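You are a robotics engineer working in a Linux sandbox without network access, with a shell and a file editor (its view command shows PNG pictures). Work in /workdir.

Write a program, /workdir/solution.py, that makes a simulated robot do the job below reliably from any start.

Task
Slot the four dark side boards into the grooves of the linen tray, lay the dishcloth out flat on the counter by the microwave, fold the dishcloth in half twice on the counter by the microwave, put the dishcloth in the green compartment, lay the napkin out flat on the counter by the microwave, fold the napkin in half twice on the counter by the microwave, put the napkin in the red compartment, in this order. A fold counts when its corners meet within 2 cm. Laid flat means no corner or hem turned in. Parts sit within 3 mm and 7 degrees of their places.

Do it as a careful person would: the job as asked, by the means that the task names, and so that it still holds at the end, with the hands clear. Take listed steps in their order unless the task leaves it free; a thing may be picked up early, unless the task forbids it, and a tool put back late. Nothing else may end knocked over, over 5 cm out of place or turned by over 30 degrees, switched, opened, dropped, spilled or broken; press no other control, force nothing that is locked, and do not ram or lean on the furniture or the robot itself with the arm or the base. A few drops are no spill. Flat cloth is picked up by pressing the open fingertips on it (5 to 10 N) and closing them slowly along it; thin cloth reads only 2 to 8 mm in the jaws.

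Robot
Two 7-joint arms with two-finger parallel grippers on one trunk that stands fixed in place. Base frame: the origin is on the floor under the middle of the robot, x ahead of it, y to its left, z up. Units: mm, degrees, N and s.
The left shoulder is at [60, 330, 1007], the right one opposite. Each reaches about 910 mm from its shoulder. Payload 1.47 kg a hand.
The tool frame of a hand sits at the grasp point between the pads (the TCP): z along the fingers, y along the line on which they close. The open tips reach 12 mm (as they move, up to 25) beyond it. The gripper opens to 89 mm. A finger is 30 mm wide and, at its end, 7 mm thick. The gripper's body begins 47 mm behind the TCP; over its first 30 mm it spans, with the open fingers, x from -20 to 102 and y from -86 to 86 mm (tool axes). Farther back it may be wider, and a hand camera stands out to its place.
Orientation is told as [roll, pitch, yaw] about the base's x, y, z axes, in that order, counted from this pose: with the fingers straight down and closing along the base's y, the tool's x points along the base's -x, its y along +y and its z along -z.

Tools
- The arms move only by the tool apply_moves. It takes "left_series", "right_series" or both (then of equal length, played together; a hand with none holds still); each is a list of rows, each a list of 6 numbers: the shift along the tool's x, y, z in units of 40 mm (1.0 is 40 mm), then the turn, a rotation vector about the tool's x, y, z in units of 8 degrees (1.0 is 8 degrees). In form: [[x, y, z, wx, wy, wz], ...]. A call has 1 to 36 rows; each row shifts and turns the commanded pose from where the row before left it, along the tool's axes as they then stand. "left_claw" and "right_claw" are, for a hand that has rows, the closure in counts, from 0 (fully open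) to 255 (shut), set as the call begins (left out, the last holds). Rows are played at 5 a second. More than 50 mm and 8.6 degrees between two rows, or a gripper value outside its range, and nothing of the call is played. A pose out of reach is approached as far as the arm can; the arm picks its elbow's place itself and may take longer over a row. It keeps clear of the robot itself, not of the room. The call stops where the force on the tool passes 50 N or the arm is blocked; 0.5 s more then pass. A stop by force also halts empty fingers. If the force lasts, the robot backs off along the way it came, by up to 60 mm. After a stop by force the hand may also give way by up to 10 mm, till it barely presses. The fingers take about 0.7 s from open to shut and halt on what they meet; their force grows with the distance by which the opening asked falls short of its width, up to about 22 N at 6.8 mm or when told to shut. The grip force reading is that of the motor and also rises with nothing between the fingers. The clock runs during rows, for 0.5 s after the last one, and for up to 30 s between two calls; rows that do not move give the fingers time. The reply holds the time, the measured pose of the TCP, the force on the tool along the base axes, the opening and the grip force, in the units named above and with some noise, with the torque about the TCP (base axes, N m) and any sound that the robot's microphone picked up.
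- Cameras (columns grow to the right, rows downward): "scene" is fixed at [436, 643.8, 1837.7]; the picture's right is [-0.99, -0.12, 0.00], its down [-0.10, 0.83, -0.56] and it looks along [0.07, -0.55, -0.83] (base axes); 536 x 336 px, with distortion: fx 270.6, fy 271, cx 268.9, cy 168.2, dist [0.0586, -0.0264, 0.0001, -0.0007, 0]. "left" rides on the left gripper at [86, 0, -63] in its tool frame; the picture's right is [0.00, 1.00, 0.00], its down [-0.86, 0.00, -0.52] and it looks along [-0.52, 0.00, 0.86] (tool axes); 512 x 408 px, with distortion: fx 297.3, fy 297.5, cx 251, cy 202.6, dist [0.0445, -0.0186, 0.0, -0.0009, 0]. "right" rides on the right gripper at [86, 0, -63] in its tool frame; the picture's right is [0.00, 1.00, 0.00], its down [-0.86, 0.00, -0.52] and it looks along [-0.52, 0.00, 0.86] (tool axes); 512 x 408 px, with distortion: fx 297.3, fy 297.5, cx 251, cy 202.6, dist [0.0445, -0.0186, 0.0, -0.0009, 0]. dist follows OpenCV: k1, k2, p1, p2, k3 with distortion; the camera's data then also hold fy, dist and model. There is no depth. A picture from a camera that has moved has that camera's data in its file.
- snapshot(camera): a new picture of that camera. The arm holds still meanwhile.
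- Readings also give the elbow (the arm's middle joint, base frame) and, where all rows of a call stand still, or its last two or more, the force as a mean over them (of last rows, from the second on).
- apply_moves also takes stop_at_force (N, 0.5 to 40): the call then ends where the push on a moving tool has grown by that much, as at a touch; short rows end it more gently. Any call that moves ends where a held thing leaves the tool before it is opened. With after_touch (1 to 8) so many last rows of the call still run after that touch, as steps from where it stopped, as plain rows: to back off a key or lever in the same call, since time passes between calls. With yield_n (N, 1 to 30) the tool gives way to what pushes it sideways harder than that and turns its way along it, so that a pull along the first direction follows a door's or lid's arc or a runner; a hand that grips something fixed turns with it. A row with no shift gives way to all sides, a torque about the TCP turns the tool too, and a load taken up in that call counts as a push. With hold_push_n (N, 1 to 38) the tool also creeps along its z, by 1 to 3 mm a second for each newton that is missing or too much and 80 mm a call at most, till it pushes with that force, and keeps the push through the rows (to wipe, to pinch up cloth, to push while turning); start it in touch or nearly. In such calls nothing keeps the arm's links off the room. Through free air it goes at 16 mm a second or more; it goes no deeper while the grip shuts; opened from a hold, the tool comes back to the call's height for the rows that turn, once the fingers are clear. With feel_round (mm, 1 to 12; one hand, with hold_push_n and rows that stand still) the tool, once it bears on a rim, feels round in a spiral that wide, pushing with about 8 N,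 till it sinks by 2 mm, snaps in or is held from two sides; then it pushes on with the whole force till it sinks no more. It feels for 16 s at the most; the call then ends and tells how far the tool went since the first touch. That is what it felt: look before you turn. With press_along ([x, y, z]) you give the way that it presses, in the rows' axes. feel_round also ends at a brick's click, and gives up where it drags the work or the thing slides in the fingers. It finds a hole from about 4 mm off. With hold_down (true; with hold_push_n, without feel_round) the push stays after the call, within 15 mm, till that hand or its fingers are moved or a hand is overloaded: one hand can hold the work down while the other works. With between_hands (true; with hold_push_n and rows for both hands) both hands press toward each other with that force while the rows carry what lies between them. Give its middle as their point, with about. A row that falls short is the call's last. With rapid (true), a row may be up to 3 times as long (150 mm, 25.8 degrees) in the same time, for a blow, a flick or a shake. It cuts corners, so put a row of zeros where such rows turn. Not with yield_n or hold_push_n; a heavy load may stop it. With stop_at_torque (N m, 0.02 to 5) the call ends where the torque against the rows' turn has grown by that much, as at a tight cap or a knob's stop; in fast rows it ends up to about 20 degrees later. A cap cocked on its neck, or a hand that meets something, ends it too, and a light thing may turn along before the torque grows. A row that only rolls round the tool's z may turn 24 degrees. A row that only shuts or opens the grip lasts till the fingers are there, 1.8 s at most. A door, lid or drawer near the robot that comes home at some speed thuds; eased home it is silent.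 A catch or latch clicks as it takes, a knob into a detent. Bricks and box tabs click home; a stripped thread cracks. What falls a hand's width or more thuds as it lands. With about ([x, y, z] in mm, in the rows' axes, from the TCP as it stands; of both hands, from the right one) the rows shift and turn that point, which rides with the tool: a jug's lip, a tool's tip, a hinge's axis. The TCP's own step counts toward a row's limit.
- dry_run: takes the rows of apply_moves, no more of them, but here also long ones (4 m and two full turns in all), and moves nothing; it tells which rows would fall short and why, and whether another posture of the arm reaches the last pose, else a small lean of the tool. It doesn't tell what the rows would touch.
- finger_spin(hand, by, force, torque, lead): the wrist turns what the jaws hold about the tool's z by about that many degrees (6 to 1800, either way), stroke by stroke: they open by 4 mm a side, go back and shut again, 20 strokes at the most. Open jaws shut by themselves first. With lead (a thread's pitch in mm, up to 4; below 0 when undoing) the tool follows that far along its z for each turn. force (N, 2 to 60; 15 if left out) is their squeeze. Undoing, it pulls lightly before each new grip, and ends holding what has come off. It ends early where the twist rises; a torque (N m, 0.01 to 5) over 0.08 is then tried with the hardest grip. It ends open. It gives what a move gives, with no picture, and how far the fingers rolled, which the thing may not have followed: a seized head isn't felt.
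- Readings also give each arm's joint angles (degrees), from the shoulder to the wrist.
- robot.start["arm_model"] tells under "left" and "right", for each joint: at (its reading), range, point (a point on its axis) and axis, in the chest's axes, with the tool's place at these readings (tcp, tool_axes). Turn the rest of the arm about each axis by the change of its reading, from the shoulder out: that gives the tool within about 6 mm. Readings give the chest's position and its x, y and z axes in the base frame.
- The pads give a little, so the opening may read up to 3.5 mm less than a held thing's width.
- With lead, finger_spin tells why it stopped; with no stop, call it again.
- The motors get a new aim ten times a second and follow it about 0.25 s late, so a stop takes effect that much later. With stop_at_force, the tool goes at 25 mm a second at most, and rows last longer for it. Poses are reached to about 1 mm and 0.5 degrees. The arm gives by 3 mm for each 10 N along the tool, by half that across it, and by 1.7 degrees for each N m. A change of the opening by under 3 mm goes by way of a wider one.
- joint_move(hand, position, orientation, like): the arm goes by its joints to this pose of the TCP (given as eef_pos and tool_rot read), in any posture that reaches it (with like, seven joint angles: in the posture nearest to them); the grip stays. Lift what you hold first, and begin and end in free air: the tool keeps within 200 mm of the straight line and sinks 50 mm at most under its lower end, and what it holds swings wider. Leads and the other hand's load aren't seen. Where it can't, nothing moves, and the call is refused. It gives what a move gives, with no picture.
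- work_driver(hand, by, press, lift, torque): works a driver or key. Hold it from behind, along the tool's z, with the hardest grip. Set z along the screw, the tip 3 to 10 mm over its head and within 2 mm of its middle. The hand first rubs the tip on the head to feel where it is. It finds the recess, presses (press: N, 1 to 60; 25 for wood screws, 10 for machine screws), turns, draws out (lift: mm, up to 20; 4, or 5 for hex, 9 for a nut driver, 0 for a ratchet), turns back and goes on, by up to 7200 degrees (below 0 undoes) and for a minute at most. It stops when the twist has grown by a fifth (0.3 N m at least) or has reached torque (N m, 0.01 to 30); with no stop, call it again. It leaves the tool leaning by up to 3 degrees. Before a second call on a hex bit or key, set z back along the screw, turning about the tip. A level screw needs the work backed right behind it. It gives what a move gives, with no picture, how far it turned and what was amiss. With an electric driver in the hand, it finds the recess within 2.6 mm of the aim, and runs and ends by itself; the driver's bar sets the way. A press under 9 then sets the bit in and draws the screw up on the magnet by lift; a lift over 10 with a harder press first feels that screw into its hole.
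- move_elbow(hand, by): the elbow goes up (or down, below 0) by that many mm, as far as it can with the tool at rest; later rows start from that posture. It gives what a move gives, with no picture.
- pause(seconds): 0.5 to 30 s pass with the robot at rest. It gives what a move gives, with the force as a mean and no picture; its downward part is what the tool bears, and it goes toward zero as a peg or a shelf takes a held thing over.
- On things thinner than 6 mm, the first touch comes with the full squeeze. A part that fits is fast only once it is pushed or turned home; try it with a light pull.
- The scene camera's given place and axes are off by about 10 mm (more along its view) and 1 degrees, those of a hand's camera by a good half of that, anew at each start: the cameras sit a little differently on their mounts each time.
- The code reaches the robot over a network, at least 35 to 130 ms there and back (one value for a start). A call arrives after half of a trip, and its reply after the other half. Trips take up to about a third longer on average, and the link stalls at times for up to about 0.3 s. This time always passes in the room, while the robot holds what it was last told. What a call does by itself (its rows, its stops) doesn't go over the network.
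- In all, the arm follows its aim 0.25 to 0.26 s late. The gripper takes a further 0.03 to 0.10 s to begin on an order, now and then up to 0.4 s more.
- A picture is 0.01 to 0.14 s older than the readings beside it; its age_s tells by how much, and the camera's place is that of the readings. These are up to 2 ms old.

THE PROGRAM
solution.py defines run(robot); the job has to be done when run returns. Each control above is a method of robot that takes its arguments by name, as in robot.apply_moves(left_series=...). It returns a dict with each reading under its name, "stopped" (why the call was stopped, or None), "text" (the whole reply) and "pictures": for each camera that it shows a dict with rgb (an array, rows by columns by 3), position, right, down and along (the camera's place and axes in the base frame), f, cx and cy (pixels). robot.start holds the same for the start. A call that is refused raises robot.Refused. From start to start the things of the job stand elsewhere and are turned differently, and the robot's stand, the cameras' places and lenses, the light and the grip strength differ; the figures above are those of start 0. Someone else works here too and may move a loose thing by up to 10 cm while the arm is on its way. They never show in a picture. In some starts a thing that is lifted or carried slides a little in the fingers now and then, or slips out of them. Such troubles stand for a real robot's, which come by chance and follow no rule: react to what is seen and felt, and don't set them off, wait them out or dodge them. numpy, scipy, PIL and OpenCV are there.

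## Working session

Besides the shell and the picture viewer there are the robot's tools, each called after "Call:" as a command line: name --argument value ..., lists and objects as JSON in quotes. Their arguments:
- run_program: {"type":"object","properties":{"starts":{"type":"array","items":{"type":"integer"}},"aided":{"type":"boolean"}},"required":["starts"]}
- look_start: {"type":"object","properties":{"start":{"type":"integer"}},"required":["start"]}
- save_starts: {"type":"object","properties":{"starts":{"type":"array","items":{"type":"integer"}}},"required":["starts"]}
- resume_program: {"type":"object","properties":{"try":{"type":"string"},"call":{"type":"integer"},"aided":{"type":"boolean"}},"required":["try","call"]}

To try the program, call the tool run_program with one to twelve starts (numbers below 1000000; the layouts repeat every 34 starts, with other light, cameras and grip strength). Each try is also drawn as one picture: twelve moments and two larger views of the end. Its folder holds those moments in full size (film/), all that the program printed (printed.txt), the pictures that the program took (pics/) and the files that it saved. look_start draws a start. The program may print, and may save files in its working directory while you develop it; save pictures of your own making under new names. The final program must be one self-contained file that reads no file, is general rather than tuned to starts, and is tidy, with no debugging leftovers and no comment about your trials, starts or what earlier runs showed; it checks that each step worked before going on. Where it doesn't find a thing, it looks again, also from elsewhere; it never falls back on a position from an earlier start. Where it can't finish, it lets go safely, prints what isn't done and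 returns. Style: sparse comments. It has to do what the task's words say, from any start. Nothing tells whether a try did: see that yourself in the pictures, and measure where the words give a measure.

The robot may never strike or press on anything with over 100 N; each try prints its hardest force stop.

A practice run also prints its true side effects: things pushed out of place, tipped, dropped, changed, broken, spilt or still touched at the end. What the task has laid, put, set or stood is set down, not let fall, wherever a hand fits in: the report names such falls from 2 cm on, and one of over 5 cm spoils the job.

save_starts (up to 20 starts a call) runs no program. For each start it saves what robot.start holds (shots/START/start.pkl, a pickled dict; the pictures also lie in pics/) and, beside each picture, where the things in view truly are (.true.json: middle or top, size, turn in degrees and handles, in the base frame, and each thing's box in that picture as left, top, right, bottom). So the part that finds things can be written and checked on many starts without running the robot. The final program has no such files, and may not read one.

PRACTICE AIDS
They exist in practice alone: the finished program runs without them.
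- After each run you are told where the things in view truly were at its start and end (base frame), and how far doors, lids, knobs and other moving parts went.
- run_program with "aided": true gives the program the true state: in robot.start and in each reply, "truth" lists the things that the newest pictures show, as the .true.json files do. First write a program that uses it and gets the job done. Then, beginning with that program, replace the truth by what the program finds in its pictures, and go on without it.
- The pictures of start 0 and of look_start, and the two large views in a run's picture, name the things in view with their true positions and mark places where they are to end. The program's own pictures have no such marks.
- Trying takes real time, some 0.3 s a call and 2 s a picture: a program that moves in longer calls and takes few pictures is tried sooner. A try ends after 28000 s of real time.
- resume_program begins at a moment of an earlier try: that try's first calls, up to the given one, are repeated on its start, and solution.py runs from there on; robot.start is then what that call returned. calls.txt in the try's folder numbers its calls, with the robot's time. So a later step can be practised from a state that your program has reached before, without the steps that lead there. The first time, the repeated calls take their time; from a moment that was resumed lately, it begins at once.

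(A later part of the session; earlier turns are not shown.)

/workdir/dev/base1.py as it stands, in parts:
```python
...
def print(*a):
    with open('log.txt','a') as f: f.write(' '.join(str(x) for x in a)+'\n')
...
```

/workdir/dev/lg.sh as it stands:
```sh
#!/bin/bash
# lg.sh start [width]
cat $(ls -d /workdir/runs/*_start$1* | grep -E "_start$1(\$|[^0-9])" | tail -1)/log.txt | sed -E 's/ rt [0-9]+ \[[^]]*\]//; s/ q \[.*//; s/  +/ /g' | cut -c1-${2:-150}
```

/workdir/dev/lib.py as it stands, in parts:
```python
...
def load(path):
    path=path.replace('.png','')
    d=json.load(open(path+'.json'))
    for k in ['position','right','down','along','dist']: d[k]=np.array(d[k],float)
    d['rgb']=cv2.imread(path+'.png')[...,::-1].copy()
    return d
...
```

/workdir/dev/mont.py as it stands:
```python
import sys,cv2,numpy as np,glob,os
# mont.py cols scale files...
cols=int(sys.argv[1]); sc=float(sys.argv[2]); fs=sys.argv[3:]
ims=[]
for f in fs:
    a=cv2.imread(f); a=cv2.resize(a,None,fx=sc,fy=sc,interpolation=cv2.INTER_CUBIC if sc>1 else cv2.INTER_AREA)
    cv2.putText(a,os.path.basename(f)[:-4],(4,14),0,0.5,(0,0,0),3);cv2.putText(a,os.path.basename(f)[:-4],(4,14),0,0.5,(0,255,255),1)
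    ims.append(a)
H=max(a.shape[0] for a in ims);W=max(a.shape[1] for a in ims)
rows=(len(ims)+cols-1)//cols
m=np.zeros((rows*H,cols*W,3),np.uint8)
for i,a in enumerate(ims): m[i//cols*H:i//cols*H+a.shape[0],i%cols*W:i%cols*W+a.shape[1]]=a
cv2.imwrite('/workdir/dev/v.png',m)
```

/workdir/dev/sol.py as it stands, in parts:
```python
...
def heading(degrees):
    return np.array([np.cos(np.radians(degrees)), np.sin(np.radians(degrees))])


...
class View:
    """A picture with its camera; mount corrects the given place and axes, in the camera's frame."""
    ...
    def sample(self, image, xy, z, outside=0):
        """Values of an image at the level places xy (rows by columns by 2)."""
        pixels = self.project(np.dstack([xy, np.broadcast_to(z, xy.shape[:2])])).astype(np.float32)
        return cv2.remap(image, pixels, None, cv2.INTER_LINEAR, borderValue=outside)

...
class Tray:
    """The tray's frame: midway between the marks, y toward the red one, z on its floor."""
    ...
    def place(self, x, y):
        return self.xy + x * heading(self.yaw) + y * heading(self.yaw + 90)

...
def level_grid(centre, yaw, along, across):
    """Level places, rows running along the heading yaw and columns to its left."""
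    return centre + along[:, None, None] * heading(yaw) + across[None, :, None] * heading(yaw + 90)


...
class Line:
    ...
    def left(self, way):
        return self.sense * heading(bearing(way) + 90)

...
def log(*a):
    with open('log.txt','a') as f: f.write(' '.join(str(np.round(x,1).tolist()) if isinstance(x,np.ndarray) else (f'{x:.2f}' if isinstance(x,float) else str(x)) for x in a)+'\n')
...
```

```bash
cd /workdir && cat dev/dbg.py dev/t_e12.py dev/t_cloth.py dev/res.sh dev/mk.sh dev/show.sh; cat parts/d_clothsee.py parts/f_survey.py
```

```text
import time as _time, pickle as _pickle
_T0=_time.time(); _S={'tiles':[],'calls':0}
def log(*a):
    with open('log.txt','a') as f: f.write(' '.join(str(np.round(x,1).tolist()) if isinstance(x,np.ndarray) else (f'{x:.2f}' if isinstance(x,float) else str(x)) for x in a)+'\n')
def say(a,h,tag=''):
    l=a.reading
    log(tag,h[0],'t',l['clock'],'rt',round(_time.time()-_T0),a.measured(h),'F',l[h+'_force'],'w',l[h+'_grip_width'],l[h+'_gripper_force'],'q',[round(x) for x in l[h+'_joint angles']])
def which(robot):
    p=robot.start['pictures']['scene']['position'][0]
    T={0:436,1:427.6,2:1085.6,4:776.3,6:1123.1,9:685.9,16:1131.3,21:944.0,24:1114.7,26:1128.9,27:476.8,31:317.7}
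    return min(T,key=lambda k:abs(T[k]-p))
def run(robot):
    import traceback
    try: trial(robot)
    except Exception: log(traceback.format_exc()[-600:])
def dbg_look(a,cam):
    r=a.robot.snapshot(camera=cam); v=View(r['pictures'][cam],a.mount[cam]); _S['view']=v; _S['truth']=r.get('truth',[]); _S['t']=r.get('clock',a.reading['clock'])
    return v
def true_cloth(colour):
    for t in _S['truth']:
        if t['name']==('dishcloth' if colour=='green' else 'napkin'): return t
def gaps(t):
    c=np.array(t['own_corners']); d=np.linalg.norm(c[:,None]-c,axis=2)
    if d.max()<90: return 'GAP4 %d'%d.max()
    s=np.sort(d[np.triu_indices(4,1)])
    return 'GAP2 %d %d'%(s[0],s[1]) if s[1]<70 and s[2]>200 else ''
def tile(c,outs,marks=(),grid=None,z=2):
    g=(c.grid if grid is None else grid)[::-1,::-1]; v=_S['view']; im=v.sample(v.rgb,g,c.place.counter+z).copy()
    e0=g[1,0]-g[0,0]; e1=g[0,1]-g[0,0]
    px=lambda p:(int(round((p[:2]-g[0,0])@e1/(e1@e1))),int(round((p[:2]-g[0,0])@e0/(e0@e0))))
    for q in outs:
        for k in q.corners[:5]:
            if k.score>0.03: cv2.line(im,px(k.xy),px(k.xy+20*k.inward),(0,255,255),2); cv2.putText(im,'%d'%(100*k.score),px(k.xy-14*k.inward),0,0.6,(0,0,255),2)
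    t=true_cloth(c.colour)
    for k in (t['own_corners'] if t else []): cv2.circle(im,px(np.array(k)),4,(255,255,0),-1)
    for m in marks: cv2.drawMarker(im,px(np.array(m)),(255,0,255),0,14,2)
    _S['tiles'].append(im); _S['px']=px; flush()
def flush(): cv2.imwrite('tile%02d.jpg'%len(_S['tiles']),_S['tiles'][-1][...,::-1])
def note(c,o):
    t=true_cloth(c.colour); tile(c,[o]); keep(c,'see',o.points)
    log('see#%d'%len(_S['tiles']),'t',_S['t'],round(o.area),*((np.array(t['own_corners']).astype(int).tolist(),t['lies_open'],int(t['top_z']),gaps(t)) if t else ()))
def did(name,worth,details):
    log('  do',name,float(worth),[getattr(d,'xy',np.array(d)).round().tolist() for d in details])
    im=_S['tiles'][-1]
    cv2.putText(im,name+' '+' '.join(str(int(d)) for d in details if np.isscalar(d)),(5,25),0,0.9,(255,0,255),2)
    for d in details:
        if hasattr(d,'xy'): cv2.circle(im,_S['px'](d.xy),14,(255,0,255),2)
    flush()
def mid(c,h,p,gap):
    t=true_cloth(c.colour)
    log('  mid',h[0],p.round(),np.round(gap),[[int(x) for x in k] for k in t['own_corners'] if np.linalg.norm(k[:2]-p)<60] if t else '')
def final(c):
    w=c.place; a=w.arms; T=w.tray
    a.move({'left':a.viewpoint('left',np.r_[T.mark(c.colour),T.z],330,150,(15,-10))},rest=1); a.look('left')
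    tile(c,[],grid=level_grid(T.mark(c.colour),T.yaw,np.arange(-150,150,.5),np.arange(-125,125,.5)),z=20); t=true_cloth(c.colour); keep(c,'final')
    if t: log('final#%d'%len(_S['tiles']),'t',_S['t'],(np.array(t['centre'][:2])-T.mark(c.colour)).round(),np.array(t['own_corners']).astype(int).tolist(),t['lies_open'],int(t['top_z']),gaps(t))
def peek(c,tag):
    if not _S.get('peek'): return
    c.arms.look('left'); t=true_cloth(c.colour); log(' ',tag,t and np.array(t['own_corners']).astype(int).tolist(),[(c.arms.width(h),c.arms.force(h).round().tolist()) for h in HANDS])
def keep(c,kind,extra=None):
    v=_S['view']; _S['kept']=_S.get('kept',0)+1
    _pickle.dump(dict(kind=kind,tile=len(_S['tiles']),colour=c.colour,folds=c.folds,way=c.way,picture=v.picture,mount=c.arms.mount['left'],tray=vars(c.table),truth=true_cloth(c.colour),extra=extra,aim=c.arms.aim),open('k%03d.pkl'%_S['kept'],'wb'))
def judge(c,o):
    t=true_cloth(c.colour); k=np.array(t['own_corners']); d=np.linalg.norm(k[:,None]-k,axis=2); s=np.sort(d[np.triu_indices(4,1)])
    if c.folds or len(c.areas)>=_S.get('most',8): return True
    return t['lies_open']>=0.95 and s[0]>268 and max(o.depth(p) for p in k)<5 and k[:,2].max()<925
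def lifted(c,behind):
    t=true_cloth(c.colour); keep(c,'lift',behind); log('  lifted',behind,t and np.array(t['own_corners']).astype(int).tolist(),[c.arms.width(h) for h in HANDS])
def trial(robot):
    _S['most']=2; w=resumed(robot); c=Linen(w,'green'); c.put_away(); final(c)
def trial(robot):
    w=Workplace(robot); a=w.arms; w.survey()
    _pickle.dump((a.mount,vars(w.tray)),open('cal.pkl','wb'))
    for colour in ('green','red'):
        c=Linen(w,colour); c.put_away(); final(c)
#!/bin/bash
# res.sh tail rundir : build with the calibration of that run inlined
cd /workdir; python3 - "$2" > /tmp/cal.py <<'P'
import pickle,sys
m,T=pickle.load(open('runs/'+sys.argv[1]+'/cal.pkl','rb'))
print('''def resumed(robot):
    w=Workplace(robot); w.arms.mount={h:np.array(v) for h,v in %r.items()}; w.tray=Tray(%f,%f,%f,%f); w.counter=w.tray.z-16
    _pickle.dump((w.arms.mount,vars(w.tray)),open('cal.pkl','wb'))
    return w
_Arms=Arms
class Arms(_Arms):
    def __init__(s,robot):
        robot.start.setdefault('pictures',{})
        for h in HANDS: robot.start['pictures'][h]=robot.snapshot(camera=h)['pictures'][h]
        robot.start.setdefault('arm_model',{h:{'point':[[60,330*SIDE[h],0]]} for h in HANDS})
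        _Arms.__init__(s,robot)
'''%({h:v.tolist() for h,v in m.items()},*T['xy'],T['z'],T['yaw']))
P
cat /tmp/cal.py "$1" > /tmp/tail.py; dev/mk.sh /tmp/tail.py
#!/bin/bash
# mk.sh tailfile
cd /workdir; cat parts/[a-y]_*.py dev/dbg.py > dev/sol.py; cat dev/sol.py "$1" > solution.py; python3 -m py_compile solution.py
#!/bin/bash
# show.sh start [cols] [scale]
cd /workdir; date +%H:%M; dev/lg.sh $1 170 | tr -d '()'; python3 dev/mont.py ${2:-3} ${3:-0.7} $(ls -d runs/*_start$1 | tail -1)/tile*.jpg


def disc(radius):
    return cv2.getStructuringElement(cv2.MORPH_ELLIPSE, (2 * radius + 1, 2 * radius + 1))


def cross(a, b):
    return a[..., 0] * b[..., 1] - a[..., 1] * b[..., 0]


def bounding_corner(points, out, aside):
    """Where the outermost hems meet at the corner that lies toward out and aside."""
    near = points[np.linalg.norm(points - points[np.argmax(points @ (out + aside / 2))], axis=1) < 22]
    return (near @ out).max() * out + (near @ aside).max() * aside


class Corner:
    """A point of a cloth's outline, with the hems that leave it and how much it looks like a true corner."""

    def __init__(self, outline, index):
        self.index = index
        lines, self.runs = [], []
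        for way in (1, -1):
            hem = outline[(index + way * np.arange(5, 400)) % len(outline)]
            middle = hem[:22].mean(0)
            along = np.linalg.svd(hem[:22] - middle)[2][0]
            along *= np.sign(along @ (middle - outline[index]))
            stray = np.abs(cross(along, hem - middle)) - 0.1 * np.arange(len(hem))
            lines.append((middle, along))
            self.runs.append(5 + np.argmax(stray > 1.5))
        (a, self.ahead), (b, self.behind) = lines
        self.angle = (bearing(self.behind) - bearing(self.ahead)) % 360
        self.inward = heading(bearing(self.ahead) + self.angle / 2)
        slant = cross(self.ahead, self.behind)
        self.xy = a + self.ahead * cross(b - a, self.behind) / slant if slant > 0.5 else outline[index]
        self.blunt = np.linalg.norm(outline - self.xy, axis=1).min()
        self.score = (np.exp(-((self.angle - 88) / 22) ** 2 - (self.blunt / 5) ** 2)
                      * np.sqrt(np.prod(np.minimum(self.runs, 70)) / 70 ** 2))

    def hems(self):
        """The ways of its two hems, counter-clockwise along the outline first."""
        return [heading(bearing(self.inward) + turn) for turn in (-45, 45)]


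class Outline:
    """A cloth's silhouette on the counter, counter-clockwise in steps of about a millimetre."""

    def __init__(self, points, whole):
        self.points, self.whole = points, whole
        self.polygon = points.astype(np.float32)
        moments = cv2.moments(self.polygon)
        self.area = moments["m00"]
        self.centre = np.array([moments["m10"], moments["m01"]]) / self.area
        ahead, behind = np.roll(points, -16, 0) - points, np.roll(points, 16, 0) - points
        angle = (bearing(behind.T) - bearing(ahead.T)) % 360
        tips = np.flatnonzero((angle < 150) & (angle == ndimage.minimum_filter1d(angle, 25, mode="wrap")))
        self.corners = sorted((Corner(points, i) for i in tips), key=lambda corner: -corner.score)

    def hem(self, first, second):
        """How much the outline from one corner to the next looks like one whole side of the cloth."""
        count = (second.index - first.index) % len(self.points)
        steps = np.diff(np.roll(self.points, -first.index, 0)[5:max(count - 5, 40):12], axis=0)
        kink = np.abs(nearest(np.diff(bearing(steps.T)), 0)).max()
        return np.exp(-((count - CLOTH_SIDE + 14) / 30) ** 2 - (kink / 60) ** 4)

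    def frame(self):
        """The corners of the smallest rectangle around it, counter-clockwise."""
        box = cv2.boxPoints(cv2.minAreaRect(self.polygon)).astype(float)
        return box[np.argsort(bearing((box - self.centre).T))]

    def tips(self, body=(1, 0)):
        """The outermost point toward each corner of its frame, beginning with the side opposite body."""
        box = self.frame()
        box = np.roll(box, -np.argmin((box + np.roll(box, -1, 0)) @ body), 0)
        ways = [unit(box[i] - box[i - 1]) + unit(box[i] - box[i - 3]) for i in range(4)]
        return np.array([self.points[np.argmax(self.points @ way)] for way in ways])

    def end(self, body):
        """The left and the right corner of the side opposite body."""
        tips = self.tips(body)
        way = unit(tips[2] + tips[3] - tips[0] - tips[1])
        return [bounding_corner(self.points, -way, heading(bearing(way) + turn)) for turn in (90, -90)]

    def flat(self):
        tips = self.tips()
        sides = np.linalg.norm(tips - np.roll(tips, 1, 0), axis=1)
        diagonals = np.linalg.norm(tips[:2] - tips[2:], axis=1) / np.sqrt(2)
        dent = max(cv2.pointPolygonTest(tips.astype(np.float32), tuple(point), True) for point in self.points)
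        if self.area > 60000: log("  flat?", sides, diagonals, dent)  #D
        return min(*sides, *diagonals) > CLOTH_SIDE - 12 and dent < 6

    def depth(self, xy):
        return cv2.pointPolygonTest(self.polygon, (float(xy[0]), float(xy[1])), True)


def cloth_dye(view, colour):
    """Positive where the picture has the cloth's colour."""
    red, blue = view.tints()
    dye = np.minimum(-0.2 - red, -0.08 - blue) if colour == "green" else np.minimum(red - 0.5, blue + 0.25)
    dye[view.rgb.max(2) < 30] = -1
    return dye


def cloth_outlines(view, colour, grid, z):
    """Patches of the cloth's colour with its white stripes filled in, the largest first."""
    mask = (view.sample(cloth_dye(view, colour), grid, z, -1) > 0).astype(np.uint8)
    mask = cv2.morphologyEx(cv2.morphologyEx(mask, cv2.MORPH_OPEN, disc(1)), cv2.MORPH_CLOSE, disc(9))
    outlines = []
    for contour in cv2.findContours(mask, cv2.RETR_EXTERNAL, cv2.CHAIN_APPROX_NONE)[0]:
        if cv2.contourArea(contour) < 2000:
            continue
        points = ndimage.gaussian_filter1d(grid[contour[:, 0, 1], contour[:, 0, 0]], 1, axis=0, mode="wrap")
        if cross(points, np.roll(points, -1, 0)).sum() < 0:
            points = points[::-1]
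        walked = np.r_[0, np.cumsum(np.linalg.norm(np.diff(points, axis=0), axis=1))]
        points = np.array([np.interp(np.arange(walked[-1]), walked, axis) for axis in points.T]).T
        pixels = view.project(np.c_[points, np.full(len(points), z)])
        outlines.append(Outline(points, (pixels > 3).all() and (pixels < np.array(view.rgb.shape[1::-1]) - 4).all()))
    return sorted(outlines, key=lambda outline: -outline.area)


class Workplace:
    """The arms, and what has been measured of the tray and the counter."""

    def __init__(self, robot):
        self.arms = Arms(robot)
        self.tray = None
        self.counter = None

    def rest_pose(self, hand):
        shoulder = self.arms.shoulder[hand]
        return pose(shoulder[:2] + [400, 30 * SIDE[hand]], shoulder[2] + 170, 180 * SIDE[hand])

    def survey(self):
        """Find the tray, and calibrate each hand's camera on its marks."""
        arms = self.arms
        for camera in ("scene", "left", "right"):
            marks = locate_marks(View(arms.robot.start["pictures"][camera]))
            if marks is not None:
                self.tray = Tray.from_marks(marks)
        arms.move({hand: self.rest_pose(hand) for hand in HANDS})
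        if self.tray is None:
            self.tray = Tray.from_marks(self.search_tray("right"))
        self.calibrate("left")
        arms.move({"left": self.rest_pose("left")})
        self.calibrate("right")
        self.counter = self.tray.z - TRAY_FLOOR

    def search_tray(self, hand):
        arms = self.arms
        for x, y in itertools.product((450, 520), (180, 300, 60)):
            place = arms.shoulder[hand] + [x, -y * SIDE[hand], 260]
            arms.move({hand: arms.reaching(hand, pose(place, place[2], 180 * SIDE[hand], (20, 0)))})
            marks = locate_marks(arms.look(hand))
            if marks is not None:
                return marks
        raise Failure("the linen tray was not found")

    def calibrate(self, hand):
        arms = self.arms
        stations = [(400, 180, 30, 0.0, -0.2), (330, 100, 15, 0.0, 0.05), (330, 150, 10, 0.3, -0.2),
                    (200, 180, 25, 0.0, -0.05), (320, 200, 0, -0.3, -0.25), (330, 255, 15, 0.0, 0.05)]
        for _ in range(3):
            sightings = []
            for distance, yaw, lean, right, down in stations:
                middle = np.r_[self.tray.xy, self.tray.z]
                lean = lean * arms.outward(hand, middle)
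                arms.move({hand: arms.viewpoint(hand, middle, distance, yaw * SIDE[hand], lean, right, down)}, rest=1)
                sightings += self.tray.sightings(arms.look(hand))
            if len(sightings) >= 8:
                tray, mount, misfit = fit_tray(sightings, self.tray, np.zeros(6), True)
                log("calib", hand, len(sightings), tray.xy, tray.z, tray.yaw, mount, misfit)  #D
                if misfit < 0.5:
                    self.tray, arms.mount[hand] = tray, mount
                    return
            self.tray = Tray.from_marks(self.search_tray(hand))
        raise Failure("the %s camera could not be calibrated" % hand)

    def relocate_tray(self, hand):
        arms, tray = self.arms, self.tray
        for shift in (0, 0, 40, -40):
            target = np.r_[tray.place(0, shift), tray.z]
            above = arms.viewpoint(hand, target, 260, 180 * SIDE[hand] + tray.yaw, 20 * heading(tray.yaw))
            arms.move({hand: above}, step=45, turn=14, rest=1)
            sightings = tray.sightings(arms.look(hand))
            if len(sightings) == 2:
                self.tray = fit_tray(sightings, tray, arms.mount[hand], False)[0]
                log("tray", self.tray.xy, self.tray.yaw)  #D
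                return
            tray = Tray.from_marks(self.search_tray(hand))
            tray.z = self.tray.z
        raise Failure("the linen tray was lost")

    def tray_offset(self, view):
        """How far the marks in this picture lie from where they are expected; None if unseen."""
        gaps = []
        for _, colour, outline in self.tray.sightings(view):
            rim = view.on_level(outline, self.tray.z) - self.tray.mark(colour)
            gaps.append(np.linalg.lstsq(np.c_[2 * rim, np.ones(len(rim))], (rim ** 2).sum(1), rcond=None)[0][:2])
        return np.mean(gaps, axis=0) if gaps else None
```

Call:
resume_program --try "024_start3" --call 50 --aided true

```text
start 3: the program ran to its end; ended at 219 s after 95 calls; force stops 0; side effects: none; picture: runs/035_start3/film.png
truly, at the start (base frame, mm): side board middle [530.0, -336.0, 942.0], turned 5.0 degrees; side board middle [533.0, -370.0, 942.0], turned 5.0 degrees; side board middle [536.0, -404.0, 942.0], turned 5.0 degrees; side board middle [539.0, -438.0, 942.0], turned 5.0 degrees; dishcloth middle [681.0, 200.0, 929.0], its own corners [[641.0, 293.0, 929.0], [749.0, 229.0, 911.0], [743.0, 196.0, 920.0], [566.0, 221.0, 911.0]], 26% lying open; counter by the microwave top [680.0, 300.0, 910.0], turned -90.0 degrees; green compartment top [552.0, -192.0, 926.0], turned -90.0 degrees; napkin middle [825.0, 443.0, 933.0], its own corners [[836.0, 419.0, 911.0], [801.0, 338.0, 913.0], [846.0, 374.0, 911.0], [826.0, 527.0, 911.0]], 20% lying open; red compartment top [552.0, 2.0, 926.0], turned -90.0 degrees; linen tray middle [555.0, -95.0, 933.0], turned -90.0 degrees; slotted rack middle [535.0, -387.0, 918.0], turned -85.0 degrees
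truly, at the end (base frame, mm): side board middle [530.0, -336.0, 942.0], turned 5.0 degrees; side board middle [533.0, -370.0, 942.0], turned 5.0 degrees; side board middle [536.0, -404.0, 942.0], turned 5.0 degrees; side board middle [539.0, -438.0, 942.0], turned 5.0 degrees; dishcloth middle [560.0, -200.0, 938.0], its own corners [[518.0, -205.0, 927.0], [493.0, -176.0, 929.0], [513.0, -129.0, 933.0], [514.0, -126.0, 927.0]], 25% lying open; counter by the microwave top [680.0, 300.0, 910.0], turned -90.0 degrees; green compartment top [552.0, -192.0, 926.0], turned -90.0 degrees; napkin middle [825.0, 443.0, 933.0], its own corners [[836.0, 419.0, 911.0], [801.0, 338.0, 913.0], [846.0, 374.0, 911.0], [826.0, 527.0, 911.0]], 20% lying open; red compartment top [552.0, 2.0, 926.0], turned -90.0 degrees; linen tray middle [555.0, -95.0, 933.0], turned -90.0 degrees; slotted rack middle [535.0, -387.0, 918.0], turned -85.0 degrees; cheddar strip middle [507.0, -522.0, 920.0], turned -2.0 degrees; cheddar strip middle [603.0, -522.0, 920.0], turned 2.0 degrees; bread slice middle [762.0, -219.0, 928.0]; ham strip middle [507.0, -594.0, 921.0], turned -2.0 degrees; bread slice middle [760.0, -63.0, 928.0]
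truly, parts that move: microwave power dial turns from 0 (shut) to 180 (open) degrees: 180 at the start, 180 to 180 on the way, 180 at the end; middle cabinet drawer slides from 0 (shut) to 475 (open) mm: 0 at the start, 0 to 0 on the way, 0 at the end; left cabinet drawer slides from 0 (shut) to 475 (open) mm: 0 at the start, 0 to 0 on the way, 0 at the end; microwave timer dial turns from 0 (shut) to 300 (open) degrees: 0 at the start, 0 to 0 on the way, 0 at the end; microwave door turns from 0 (shut) to 100 (open) degrees: 0 at the start, 0 to 0 on the way, 0 at the end
```

```bash
cd /workdir && dev/show.sh 3 3 0.7 | grep -v "^shut" | head -60
```

```text
19:48
see#1 t 58.40 60046 [[737, 417, 915], [722, 190, 911], [592, 296, 919], [455, 447, 911]] 0.76 943 
 do spread 0.69 [[736.0, 413.0], [451.0, 444.0], 1.0]
see#2 t 85.20 45190 [[427, 461, 911], [607, 447, 911], [583, 164, 911], [421, 197, 917]] 0.59 946 
 do spread 0.85 [[604.0, 446.0], [580.0, 165.0], -1.0]
see#3 t 112.10 75487 [[446, 470, 911], [726, 454, 917], [724, 188, 911], [444, 184, 914]] 0.97 924 
 ends [[587.7, 459.8], [583.9, 186.6]]
see#4 t 146.30 38711 [[702, 383, 917], [702, 365, 918], [432, 276, 914], [434, 286, 913]] 0.51 933 GAP2 10 18
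 lifted 0 [[694, 378, 918], [694, 360, 919], [477, 292, 979], [474, 301, 994]] [2.4, 2.8]
 mid l [427.0, 314.0] [-10.0, 16.0] [[431, 321, 917], [420, 260, 913]]
 mid r [442.0, 156.0] [-28.0, -6.0] []
 mid l [428.0, 317.0] [1.0, 4.0] [[430, 321, 917], [419, 260, 913]]
 mid r [443.0, 156.0] [3.0, -23.0] []
see#5 t 183.20 20888 [[426, 320, 914], [417, 259, 913], [445, 317, 913], [428, 318, 916]] 0.30 933 GAP4 64
 lifted 0 [[488, 312, 971], [460, 240, 955], [487, 313, 986], [489, 319, 976]] [10.3, 7.5]
final#6 t 218.40 [6.0, -7.0] [[518, -205, 927], [493, -176, 929], [513, -129, 933], [514, -126, 927]] 0.25 962 GAP4 79
```

View /workdir/dev/v.png

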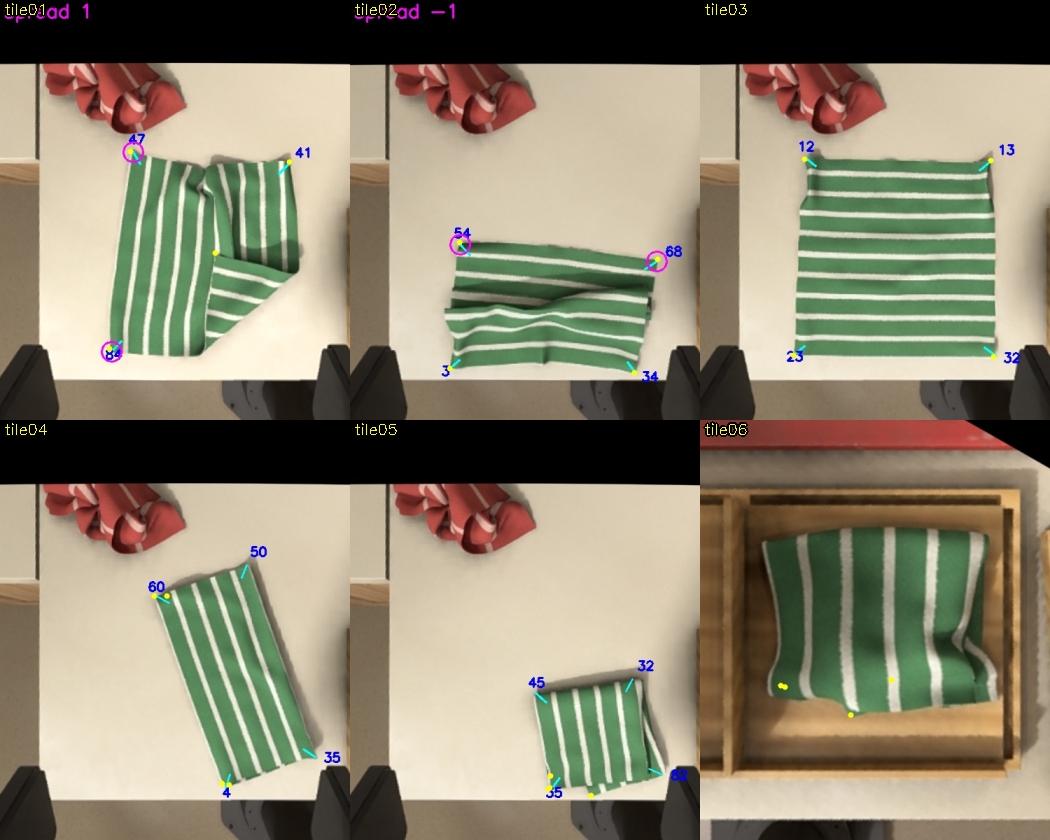

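```bash
cd /workdir && cat parts/b_tray.py dev/mock.py; ls runs/035_start3 runs/034_start3 | grep -c pkl; nproc
```

```text
def sharp_edge(view, points, normals, reach):
    """Slide pixels along their normals to where the colour is halfway between its two sides."""
    offsets = np.linspace(-reach, reach, 21)
    taps = (points[:, None] + offsets[:, None] * normals[:, None]).astype(np.float32)
    profile = cv2.remap(view.rgb.astype(np.float32), taps, None, cv2.INTER_LINEAR)
    inner, outer = profile[:, :2].mean(1, keepdims=True), profile[:, -2:].mean(1, keepdims=True)
    share = ((profile - inner) * (outer - inner)).sum(2) / (((outer - inner) ** 2).sum(2) + 1e-6)
    beyond = np.clip(2 * share - 0.5, 0, 1).sum(1)
    return points + normals * ((len(offsets) / 2 - beyond) * (offsets[1] - offsets[0]))[:, None]


def disc_outlines(view):
    """Outlines of the round green and red marks that lie on light wood."""
    red, blue = view.tints()
    wood = (red > 0.05) & (red < 0.55) & (blue < -0.18)
    found = {"green": [], "red": []}
    for colour, level in (("green", -0.12 - red), ("red", red - 0.66), ("red", red - 0.42)):
        fine = cv2.resize(level, None, fx=3, fy=3, interpolation=cv2.INTER_LINEAR) > 0
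        for contour in cv2.findContours(fine.astype(np.uint8), cv2.RETR_LIST, cv2.CHAIN_APPROX_NONE)[0]:
            if len(contour) < 40:
                continue
            outline = (contour[:, 0] - 1) / 3.0
            centre, size, angle = cv2.fitEllipse(outline.astype(np.float32))
            if not min(size) > max(3, 0.3 * max(size)):
                continue
            frame = np.array([heading(angle), heading(angle + 90)])
            roundness = np.abs(np.linalg.norm(2 * (outline - centre) @ frame.T / size, axis=1) - 1).max()
            spokes = heading(np.arange(0, 360, 10)).T * size / 2 @ frame
            ring = np.rint(centre + spokes * (1.05 + 7 / min(size))).astype(int)
            inside = (ring >= 0).all() and (ring < red.shape[::-1]).all()
            if roundness < 0.02 + 3 / min(size) and inside and wood[ring[:, 1], ring[:, 0]].mean() > 0.7:
                normals = spokes / np.linalg.norm(spokes, axis=1, keepdims=True)
                found[colour].append(sharp_edge(view, centre + spokes, normals, min(4, min(size) / 3)))
    return found


def locate_marks(view):
    """Rough places of the two marks from one picture, by their known size and spacing."""
    found = disc_outlines(view)
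    for outlines in itertools.product(found["green"], found["red"]):
        rims = [view.on_level(outline, view.origin[2] - 1) - view.origin[:2] for outline in outlines]
        circles = [cv2.minEnclosingCircle((1000 * rim).astype(np.float32)) for rim in rims]
        centres = np.array([centre for centre, _ in circles]) / 1000
        drop = DISC_GAP / np.linalg.norm(centres[1] - centres[0])
        if all(abs(radius / 1000 * drop / DISC_RADIUS - 1) < 0.25 for _, radius in circles):
            return view.origin + drop * np.c_[centres, [-1, -1]]
    return None


class Tray:
    """The tray's frame: midway between the marks, y toward the red one, z on its floor."""

    def __init__(self, x, y, z, yaw):
        self.xy, self.z, self.yaw = np.array([x, y]), z, yaw

    @classmethod
    def from_marks(cls, marks):
        return cls(*marks.mean(0), bearing(marks[1] - marks[0]) - 90)

    def place(self, x, y):
        return self.xy + x * heading(self.yaw) + y * heading(self.yaw + 90)

    def mark(self, colour):
        return self.place(0, DISC_GAP / 2 * (1 if colour == "red" else -1))

    def sightings(self, view, within=45):
        """The marks that the picture shows about where they are expected."""
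        seen = {}
        for colour, outlines in disc_outlines(view).items():
            for outline in outlines:
                rim = view.on_level(outline, self.z)
                radius = np.linalg.norm(rim - rim.mean(0), axis=1).mean()
                if np.linalg.norm(rim.mean(0) - self.mark(colour)) < within and abs(radius - DISC_RADIUS) < 8:
                    seen[colour] = (view.picture, colour, outline)
        return list(seen.values())


def fit_tray(sightings, tray, mount, free_mount):
    """Fit the tray, and with free_mount the camera's mount and the tray's height, to the marks' outlines."""
    def unpack(v):
        return Tray(v[0], v[1], v[5] if free_mount else tray.z, v[2]), (v[6:] if free_mount else mount)

    def misfit(v):
        guess, seat = unpack(v)
        errors = [seat * [0.1, 0.1, 0.1, 1, 1, 1]]
        for picture, colour, outline in sightings:
            rim = View(picture, seat).on_level(outline, guess.z)
            errors.append(np.linalg.norm(rim - guess.mark(colour), axis=1) - v[3 + (colour == "red")])
        return np.concatenate(errors)

    first = [*tray.xy, tray.yaw, DISC_RADIUS, DISC_RADIUS] + ([tray.z, *mount] if free_mount else [])
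    fit = least_squares(misfit, first)
    return (*unpack(fit.x), np.sqrt(np.mean(fit.fun[6:] ** 2)))
import sys,os,pickle,glob; sys.path.insert(0,'/workdir/dev'); os.makedirs('/tmp/mock',exist_ok=True); os.chdir('/tmp/mock'); os.system('rm -f /tmp/mock/*')
import sol; from sol import *
from lib import load
class Robot:
    class Refused(Exception): pass
    def __init__(s):
        s.start=pickle.load(open('/workdir/shots/3/start.pkl','rb')); s.r=dict(s.start); s.t=0; s.arms=None
        s.P={h:np.array(s.start[h+'_eef_pos']) for h in HANDS}; s.R={h:Rotation.from_euler('xyz',s.start[h+'_tool_rot'],degrees=True).as_matrix()@FINGERS_DOWN for h in HANDS}; s.yaw={}
    def apply_moves(s,**k):
        r=dict(s.r); a=s.arms
        for h in HANDS:
            s.yaw.setdefault(h,a.aim[h][3]); worst=0
            for row in k.get(h+'_series',[]):
                row=np.array(row); m=3 if k.get('rapid') else 1
                assert np.linalg.norm(row[:3])*40<=50*m+.01 and np.linalg.norm(row[3:])*8<=8.6*m+.01,row
                s.P[h]=s.P[h]+s.R[h]@row[:3]*40; s.R[h]=s.R[h]@Rotation.from_rotvec(row[3:]*8,degrees=True).as_matrix()
                p=pose_of(s.P[h],s.R[h],s.yaw[h]); s.yaw[h]=p[3]; w=SIDE[h]*(p[3]-bearing(a.outward(h,p)))
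                if (a.span(h,p)>ARM_SPAN+8 or abs(w-180)>175) and not worst: print('  reach',h,p.round(),round(a.span(h,p)),round(w)); worst=1
                r[h+'_joint angles']=[0]*6+[w-180]
            if h+'_claw' in k: r[h+'_grip_width']=max(3,OPEN*(1-k[h+'_claw']/255))
            r[h+'_eef_pos']=s.P[h].tolist(); r[h+'_tool_rot']=Rotation.from_matrix(s.R[h]@FINGERS_DOWN).as_euler('xyz',degrees=True).tolist()
            r[h+'_force']=[0,0,max(0,936-s.P[h][2])*1.3]
        s.t+=0.5+0.2*max(len(k.get(h+'_series',[])) for h in HANDS); r['clock']=s.t; r['stopped']=None; s.r=r; return r
    def snapshot(s,camera): return dict(pictures={camera:s.pic},truth=[])
def setup(off=(50,50)):
    R=Robot(); w=Workplace(R); R.arms=w.arms; w.tray=Tray(505+off[0],-145+off[1],926,0); w.counter=910; w.arms.move({h:w.rest_pose(h) for h in HANDS}); return R,w
def rect(c,yaw,a,b):
    k=[c+x*a/2*heading(yaw)+y*b/2*heading(yaw+90) for x,y in((-1,-1),(1,-1),(1,1),(-1,1))]
    return Outline(np.concatenate([np.linspace(k[i-1],k[i],int(np.linalg.norm(k[i]-k[i-1])),endpoint=False) for i in range(4)]),True)
if __name__=='__main__':
  for off in ((0,0),(50,50),(0,100),(-50,-50),(-50,50)):
    R,w=setup(off); c=Linen(w,'green'); T=w.tray; print(off)
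    R.pic=load(sorted(glob.glob('/workdir/runs/033_start3/pics/*left.png'))[-1]); c.see()
    o=rect(c.middle,0,284,284)
    for worth,act,det in c.options(o):
        if worth>0.3:
            ok=act(*det); print(' ',act.__name__,[(d.xy-T.xy).round().tolist() for d in det[:2]],det[2],ok,w.arms.aim['right'].round() if ok else ''); c.see()
    c.drag(o.corners[0],1,1)
    seq=iter([o,rect(T.place(10,430)+72*heading(-70),20,288,144),rect(T.place(-100,330)+72*heading(12),12,144,144)])
    c.see=lambda: next(seq); c.outlines=lambda h:[]; sol.judge=lambda c,o:True; c.put_away(); c.recover()
  os.system('grep -E "MISHAP|SHORT" log.txt | cut -c1-100 | head')
33
2
```

```bash
cd /workdir && cat parts/c_boardsee.py parts/g_boards.py dev/t_boards.py
```

```text
def level_grid(centre, yaw, along, across):
    """Level places, rows running along the heading yaw and columns to its left."""
    return centre + along[:, None, None] * heading(yaw) + across[None, :, None] * heading(yaw + 90)


def dark_wood(view):
    red, blue = view.tints()
    return (red > 0.25) & (red < 0.85) & (red + 0.55 * blue > 0.12) & (blue < -0.08)


def standing_boards(views, centre, z):
    """Top edges of boards: narrow brown stripes that all the views put at the same place at height z."""
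    span = np.arange(-260.0, 260.0)
    tops = [(view, view.rgb[..., 0] * dark_wood(view).astype(np.float32)) for view in views]
    shade = np.min([view.sample(top, level_grid(centre, 0, span, span), z) for view, top in tops], axis=0)
    hits = []
    for yaw in np.arange(-90, 90, 1.0):
        taps = (level_grid(-span[0], yaw, span, span)[..., ::-1]).astype(np.float32)
        turned = cv2.blur(cv2.remap(shade, taps, None, cv2.INTER_LINEAR), (3, 1))
        flank = np.maximum(np.roll(turned, 6, 1), np.roll(turned, -6, 1))
        score = cv2.blur(np.clip((turned - flank) / (0.4 * turned + 12), 0, 1), (5, int(BOARD_LENGTH) - 1))
        peaks = np.argwhere((score > 0.45) & (score == cv2.dilate(score, np.ones((61, 15)))))
        hits += [(score[i, j], centre + span[i] * heading(yaw) + span[j] * heading(yaw + 90), yaw) for i, j in peaks]
    boards = []
    for score, middle, yaw in sorted(hits, key=lambda hit: -hit[0]):
        if all(abs((middle - other) @ heading(turn + 90)) > 10 or np.linalg.norm(middle - other) > 120
               for other, turn in boards):
            boards.append((middle, yaw))
            log("  board", float(score), middle, yaw)  #D
    return boards


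def board_close_up(view, middle, yaw, z):
    """Refine a top edge's middle from the half that lies under the camera; None if it isn't there."""
    across, light = np.arange(-12, 12.1, 0.25), np.log(view.rgb.astype(np.float32) + 20)
    half = int(BOARD_THICK / 2 / 0.25)
    stations, offsets = np.array([35.0, 53.0, 71.0]), []
    brown = dark_wood(view).astype(np.float32)
    for station in stations:
        grid = level_grid(middle, yaw, station + np.arange(-9, 9, 0.5), across)
        slope = ndimage.gaussian_filter1d(view.sample(light, grid, z).mean(0), 1.5, axis=0, order=1)
        edge = np.sqrt(np.linalg.norm(slope, axis=1))
        share = ndimage.uniform_filter1d(view.sample(brown, grid, z).mean(0), 2 * half - 6)
        offsets.append(across[np.argmax(np.roll(edge, half) * np.roll(edge, -half) * share * (np.abs(across) < 9))])
    middle = middle + np.median(offsets) * heading(yaw + 90)
    spine = view.sample(brown, level_grid(middle, yaw, np.arange(30.0, 65.0), np.zeros(1)), z)
    if np.diff(np.sort(offsets)).min() > 1 or spine.mean() < 0.8:
        return None
    along = np.arange(-30, 25, 0.25)
    strip = view.sample(light, level_grid(middle, yaw, BOARD_LENGTH / 2 + along, np.arange(-1.5, 1.6, 0.5)), z)
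    strip = ndimage.gaussian_filter1d(strip.mean(1), 1.5, axis=0)
    tint = strip[:, [0, 2]] - strip[:, [1]]
    beyond = np.linalg.norm(tint - np.median(tint[:40], axis=0), axis=1) > 0.13
    change = np.argmax(ndimage.binary_opening(beyond, np.ones(4)))
    if change < 20:
        return None
    edge = np.linalg.norm(np.gradient(strip, axis=0), axis=1)
    return middle + along[change - 8 + np.argmax(edge[change - 8:change + 3])] * heading(yaw)


class Joiner:
    """Moves the side boards from the rack into the tray's grooves with the right hand."""

    HAND = "right"
    LEAN, DIP, CARRY = 20.0, 2.5, 72.0
    GRASP = np.array([6.0, 4.0])

    def __init__(self, place):
        self.place, self.arms = place, place.arms
        self.top = place.counter + BOARD_TOP
        self.depth = TRAY_FLOOR + BOARD_HEIGHT - BOARD_TOP
        self.grasp = self.GRASP.copy()
        self.waiting = []

    def holding(self, middle, yaw, rise=0.0, dip=0.0):
        """The hand's pose with the held board's top edge at middle, raised, and dipped at its near end."""
        ahead = self.grasp[0] - np.radians(dip) * (BOARD_HEIGHT + self.grasp[1])
        return pose(middle + ahead * heading(yaw), self.top + self.grasp[1] + rise, yaw - 180,
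                    (self.LEAN + dip) * heading(yaw))

    def has_board(self):
        return 2 < self.arms.width(self.HAND) < 8

    def find_boards(self):
        arms, tray = self.arms, self.place.tray
        for spot in ((0, -290), (90, -330), (0, -420), (140, -150)):
            centre, views = tray.place(*spot), []
            for lean in (-10, 10):
                above = arms.viewpoint(self.HAND, np.r_[centre, self.top], 310, -180, (25, lean))
                arms.move({self.HAND: above}, grip=OPEN, rest=1)
                views.append(arms.look(self.HAND))
            boards = [(middle, yaw) for middle, yaw in standing_boards(views, centre, self.top)
                      if min(np.linalg.norm(middle - tray.place(x, y)) for x, y, _ in GROOVES) > 15]
            if boards:
                return sorted(boards, key=lambda board: np.linalg.norm(board[0] - tray.xy))
        raise Failure("no side board was found")

    def fetch(self):
        arms, hand = self.arms, self.HAND
        self.grasp = self.GRASP.copy()
        for _ in range(5):
            self.waiting = self.waiting or self.find_boards()
            middle, yaw = self.waiting.pop(0)
            ahead = middle + 15 * heading(yaw)
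            arms.move({hand: [self.holding(ahead, yaw, self.CARRY), self.holding(ahead, yaw, 36)]},
                      step=[80, 30], grip=22, rest=1)
            rough = middle  #D
            middle = board_close_up(arms.look(hand), middle, yaw, self.top)
            log("closeup", None if middle is None else middle - rough)  #D
            if middle is not None:
                path = [self.holding(middle, yaw, 29), self.holding(middle, yaw)]
                if not arms.move({hand: path}, step=5, stop_at_force=5):
                    arms.grip([hand], 0)
                    if self.has_board():
                        now = arms.measured(hand)
                        self.grasp = np.array([(now[:2] - middle) @ heading(yaw), now[2] - self.top])
                        arms.move({hand: [shifted(arms.aim[hand], z=z) for z in (16, self.CARRY)]}, step=[6, 30])
                        if self.has_board():
                            return
                    arms.grip([hand], 22)
            arms.move({hand: shifted(arms.aim[hand], z=60)}, step=30)
            self.waiting = []
        raise Failure("a side board could not be picked up")

    def line_up(self, groove):
        """Measure the groove and the held board in one picture, with the board's end clear of the tray."""
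        arms, hand = self.arms, self.HAND
        for _ in range(3):
            tray = self.place.tray
            middle, yaw = tray.place(*groove[:2]), tray.yaw + groove[2]
            beyond = tray.place(groove[0] + 30, groove[1])
            arms.move({hand: self.holding(beyond, yaw, self.CARRY)}, step=45, turn=14, rest=1)
            view = arms.look(hand)
            offset = self.place.tray_offset(view)
            if offset is not None and np.linalg.norm(offset) < 2:
                now = arms.measured(hand)
                held = board_close_up(view, now[:2] - self.grasp[0] * heading(yaw), yaw, now[2] - self.grasp[1])
                log("offset", offset, "grasp", self.grasp, "inhand", None if held is None else np.array([heading(yaw), heading(yaw + 90)]) @ (now[:2] - held))  #D
                if held is not None:
                    self.grasp[0] = (now[:2] - held) @ heading(yaw)
                    offset += np.clip((now[:2] - held) @ heading(yaw + 90), -1, 1) * heading(yaw + 90)
                return middle + offset, yaw
            self.place.relocate_tray(hand)
        raise Failure("the linen tray keeps moving")

    def slot(self, middle, yaw):
        """Dip the near corner into the groove, slide it to the groove's end, and lower the rest."""
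        arms, hand = self.arms, self.HAND
        drop = np.radians(self.DIP) * (BOARD_LENGTH / 2 + self.grasp[0])

        def dipped(along, aside, corner_height):
            return self.holding(middle + along * heading(yaw) + aside * heading(yaw + 90), yaw,
                                self.depth + drop + corner_height, self.DIP)

        for aside in (0, 0.8, -0.8, 1.6, -1.6):
            corner = middle + (3 - BOARD_LENGTH / 2) * heading(yaw) + aside * heading(yaw + 90)
            arms.aim[hand] = arms.measured(hand)
            arms.move({hand: [dipped(3, aside, 6), dipped(3, aside, 2)]}, step=[25, 4])
            arms.settle(hand, dipped(3, aside, 2), np.r_[corner, self.place.tray.z + 2], 0.45)
            arms.aim[hand] = dipped(3, aside, 2 + arms.measured(hand)[2] - dipped(3, aside, 2)[2])
            arms.move({hand: dipped(3, aside, -4.5)}, step=2, stop_at_force=2.5)
            say(arms, hand, "corner %s" % (arms.measured(hand) - dipped(3, 0, 0)).round(1))  #D
            if arms.measured(hand)[2] < dipped(3, aside, -1.4)[2]:
                break
        else:
            return False
        for along in (-1.5, -3):
            arms.move({hand: dipped(along, aside, -4.5)}, step=2)
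            say(arms, hand, "slid %s" % (arms.measured(hand) - dipped(0, 0, 0)).round(1))  #D
            level = self.holding(middle + (along + 1) * heading(yaw) + aside * heading(yaw + 90), yaw)
            arms.move({hand: [dipped(along, aside, -9.3), shifted(level, z=1.5), shifted(level, z=-3)]},
                      step=2, turn=1, stop_at_force=6)
            say(arms, hand, "down %s" % (arms.measured(hand) - level).round(1))  #D
            if arms.measured(hand)[2] < level[2] + 4:
                return True
        return False

    def release_and_press(self, middle, yaw):
        """Let go, and press on the top edge to feel that the board is home."""
        arms, hand = self.arms, self.HAND
        arms.grip([hand], 18)
        over = pose(middle, self.top + 36, yaw - 180, self.LEAN * heading(yaw))
        arms.move({hand: [shifted(arms.aim[hand], z=34), over]}, step=20)
        arms.move({hand: [over, over, shifted(over, z=-16)]}, step=3, grip=0, stop_at_force=4)
        say(arms, hand, "pressed %.1f" % (arms.measured(hand)[2] - self.top))  #D
        arms.move({hand: shifted(over, z=20)})

    def build(self):
        for groove in GROOVES:
            self.fetch()
            middle, yaw = self.line_up(groove)
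            if not self.slot(middle, yaw):
                raise Failure("slot")
            self.release_and_press(middle, yaw)
            self.place.relocate_tray(self.HAND)
def trial(robot):
    w=Workplace(robot); a=w.arms; w.survey(); say(a,'right')
    _pickle.dump((a.mount,vars(w.tray)),open('cal.pkl','wb'))
    Joiner(w).build()
    T=w.tray
    a.move({'right':a.viewpoint('right',np.r_[T.place(0,-60),T.z],400,-180,(25,0))}); 
    for t in robot.snapshot(camera='right').get('truth',[]):
        if t['name'] in('side board','linen tray'): log(t['name'],t['centre'],t['yaw'],t['tilt'])
    a.move({'right':w.rest_pose('right')})
    for xy,d in (((130,420),450),((230,520),330)):
        a.move({'left':a.viewpoint('left',np.r_[T.place(*xy),910],d,180,(25,0))},rest=1); a.look('left')
```

```bash
cd /workdir && cat dev/lib.py | head -30; cat > parts/e_counter.py <<'E'


def counter_edge(view, z, origin, yaw, depths, stations):
    """A point and the inward bearing of the straight edge where the light counter begins, going toward yaw."""
    light = np.log(view.rgb.astype(np.float32).mean(2) + 10)
    edges = []
    for turn in yaw + np.arange(-12.0, 12.1):
        strip = view.sample(light, level_grid(origin, turn, depths, stations), z, np.nan)
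        step = np.nan_to_num(np.clip(strip[4:] - strip[:-4], 0, 0.4)).mean(1)
        edges.append((step.max(), origin + depths[step.argmax() + 2] * heading(turn), turn))
    strength, point, turn = max(edges, key=lambda edge: edge[0])
    log("  edge", float(strength), point, turn)  #D
    return (point, turn) if strength > 0.1 else None
E
dev/mk.sh dev/t_cloth.py; cat > /tmp/t.py <<'E'
import sys,glob,pickle,os; sys.path.insert(0,'/workdir/dev'); os.chdir('/tmp')
import sol; from sol import *
from lib import load
sol.log=lambda *a: print(*[np.round(x,2) if not isinstance(x,str) else x for x in a],end=' | ')
for d in sorted(glob.glob('/workdir/runs/024*')+glob.glob('/workdir/runs/013*')+glob.glob('/workdir/runs/035*')):
    m,T=pickle.load(open(d+'/cal.pkl','rb')); T=Tray(*T['xy'],T['z'],T['yaw']); n=0
    for f in sorted(glob.glob(d+'/pics/*left.png')):
        v=View(load(f),m['left'])
        if v.origin[2]>1340 and v.origin[1]>T.xy[1]+380 and '000_' not in f:
            print(d[-10:],f[-12:],v.origin.round(),end=' ')
            e=counter_edge(v,T.z-16,T.place(0,420),T.yaw,np.arange(-280.,-60),np.arange(-170.,170,2))
            counter_edge(v,T.z-16,e[0],e[1]-90,np.arange(-360.,-100),np.arange(60.,260,2)); print(); n+=1
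            if n>1: break
E
python3 /tmp/t.py
```

```text
import json,pickle,numpy as np,cv2
from scipy.spatial.transform import Rotation as Rot
def load(path):
    path=path.replace('.png','')
    d=json.load(open(path+'.json'))
    for k in ['position','right','down','along','dist']: d[k]=np.array(d[k],float)
    d['rgb']=cv2.imread(path+'.png')[...,::-1].copy()
    return d
def proj(p,X):
    R=np.array([p['right'],p['down'],p['along']])
    c=(np.asarray(X,float)-p['position'])@R.T
    z=np.maximum(c[...,2],1e-3)
    x=c[...,0]/z;y=c[...,1]/z;r=x*x+y*y
    k1,k2,p1,p2,k3=p['dist']
    rr=np.minimum(r,2.0)
    g=1+k1*rr+k2*rr*rr+k3*rr**3
    u=x*g+2*p1*x*y+p2*(r+2*x*x);v=y*g+p1*(r+2*y*y)+2*p2*x*y
    o=np.stack([u*p['f']+p['cx'],v*p['fy']+p['cy']],-1)
    o[r>3]=-1e4
    return o
def ortho(p,z,x0,x1,y0,y1,res=1.0,grid=50):
    xs=np.arange(x0,x1,res);ys=np.arange(y0,y1,res)
    X,Y=np.meshgrid(xs,ys,indexing='ij')
    uv=proj(p,np.stack([X,Y,np.full_like(X,z)],-1)).astype(np.float32)
    o=cv2.remap(p['rgb'],uv[...,0],uv[...,1],cv2.INTER_CUBIC)
    if grid:
        for x in range(int(np.ceil(x0/grid))*grid,int(x1),grid):
            r=int((x-x0)/res);o[r,::6]=(0,0,255);cv2.putText(o,str(x),(0,r-2),0,0.35,(0,0,255),1)
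        for y in range(int(np.ceil(y0/grid))*grid,int(y1),grid):
            c=int((y-y0)/res);o[::6,c]=(0,0,255);cv2.putText(o,str(y),(c+2,10),0,0.35,(0,0,255),1)
013_start0 032_left.png [ 585.  274. 1381.]   edge 0.4 [362.49 274.93] 0.01 |   edge 0.4 [362.45 498.93] -89.99 | 
013_start0 042_left.png [ 586.  275. 1381.]   edge 0.4 [362.49 274.93] 0.01 |   edge 0.4 [362.45 498.93] -89.99 | 
013_start1 033_left.png [ 588.  270. 1368.]   edge 0.4 [360.77 274.98] -0.04 |   edge 0.4 [360.91 498.98] -90.04 | 
013_start1 041_left.png [ 588.  269. 1369.]   edge 0.4 [360.77 274.98] -0.04 |   edge 0.4 [360.91 498.98] -90.04 | 
013_start2 032_left.png [ 591.  279. 1379.]   edge 0.4 [359.04 274.58] 0.0 |   edge 0.4 [359.03 500.58] -90.0 | 
013_start2 043_left.png [ 591.  275. 1381.]   edge 0.37 [359.04 274.58] 0.0 |   edge 0.4 [359.03 500.58] -90.0 | 
013_start4 032_left.png [ 583.  277. 1373.]   edge 0.4 [360.63 274.69] -0.05 |   edge 0.4 [360.82 499.69] -90.05 | 
013_start4 043_left.png [ 584.  277. 1374.]   edge 0.37 [359.63 274.69] -0.05 |   edge 0.4 [359.82 499.69] -90.05 | 
013_start6 032_left.png [ 592.  275. 1377.]   edge 0.4 [358.03 274.63] 0.08 |   edge 0.4 [357.73 500.63] -89.92 | 
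013_start6 042_left.png [ 592.  276. 1376.]   edge 0.34 [358.03 274.63] 0.08 |   edge 0.4 [357.73 501.63] -89.92 | 
013_start9 032_left.png [ 591.  280. 1383.]   edge 0.4 [360.16 273.96] 0.06 |   edge 0.4 [359.93 498.96] -89.94 | 
013_start9 043_left.png [ 592.  281. 1385.]   edge 0.4 [361.16 273.96] 0.06 |   edge 0.4 [360.93 498.96] -89.94 | 
024_start0 032_left.png [ 585.  274. 1383.]   edge 0.4 [359.7  275.13] -0.01 |   edge 0.4 [359.74 499.13] -90.01 | 
024_start0 045_left.png [ 587.  275. 1382.]   edge 0.4 [360.7  275.13] -0.01 |   edge 0.4 [360.74 499.13] -90.01 | 
24_start14 033_left.png [ 541.  221. 1387.]   edge 0.4 [311.35 225.63] -0.08 |   edge 0.4 [311.68 450.63] -90.08 | 
24_start14 046_left.png [ 548.  222. 1384.]   edge 0.4 [311.35 225.63] -0.08 |   edge 0.4 [311.68 450.63] -90.08 | 
024_start3 033_left.png [ 639.  315. 1394.]   edge 0.4 [409.1  323.96] 0.01 |   edge 0.4 [409.04 549.96] -89.99 | 
024_start3 046_left.png [ 641.  316. 1390.]   edge 0.4 [409.1  323.96] 0.01 |   edge 0.4 [409.04 548.96] -89.99 | 
024_start5 032_left.png [ 533.  322. 1368.]   edge 0.4 [308.43 324.81] 0.03 |   edge 0.4 [308.33 548.81] -89.97 | 
024_start5 045_left.png [ 533.  322. 1368.]   edge 0.4 [308.43 324.81] 0.03 |   edge 0.4 [308.33 549.81] -89.97 | 
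035_start3 061_left.png [ 639.  320. 1393.]   edge 0.4 [410.1  323.96] 0.01 |   edge 0.4 [425.94 436.86] -97.99 | 
035_start3 062_left.png [ 639.  321. 1394.]   edge 0.4 [409.1  323.96] 0.01 |   edge 0.4 [424.94 436.86] -97.99 | 
```

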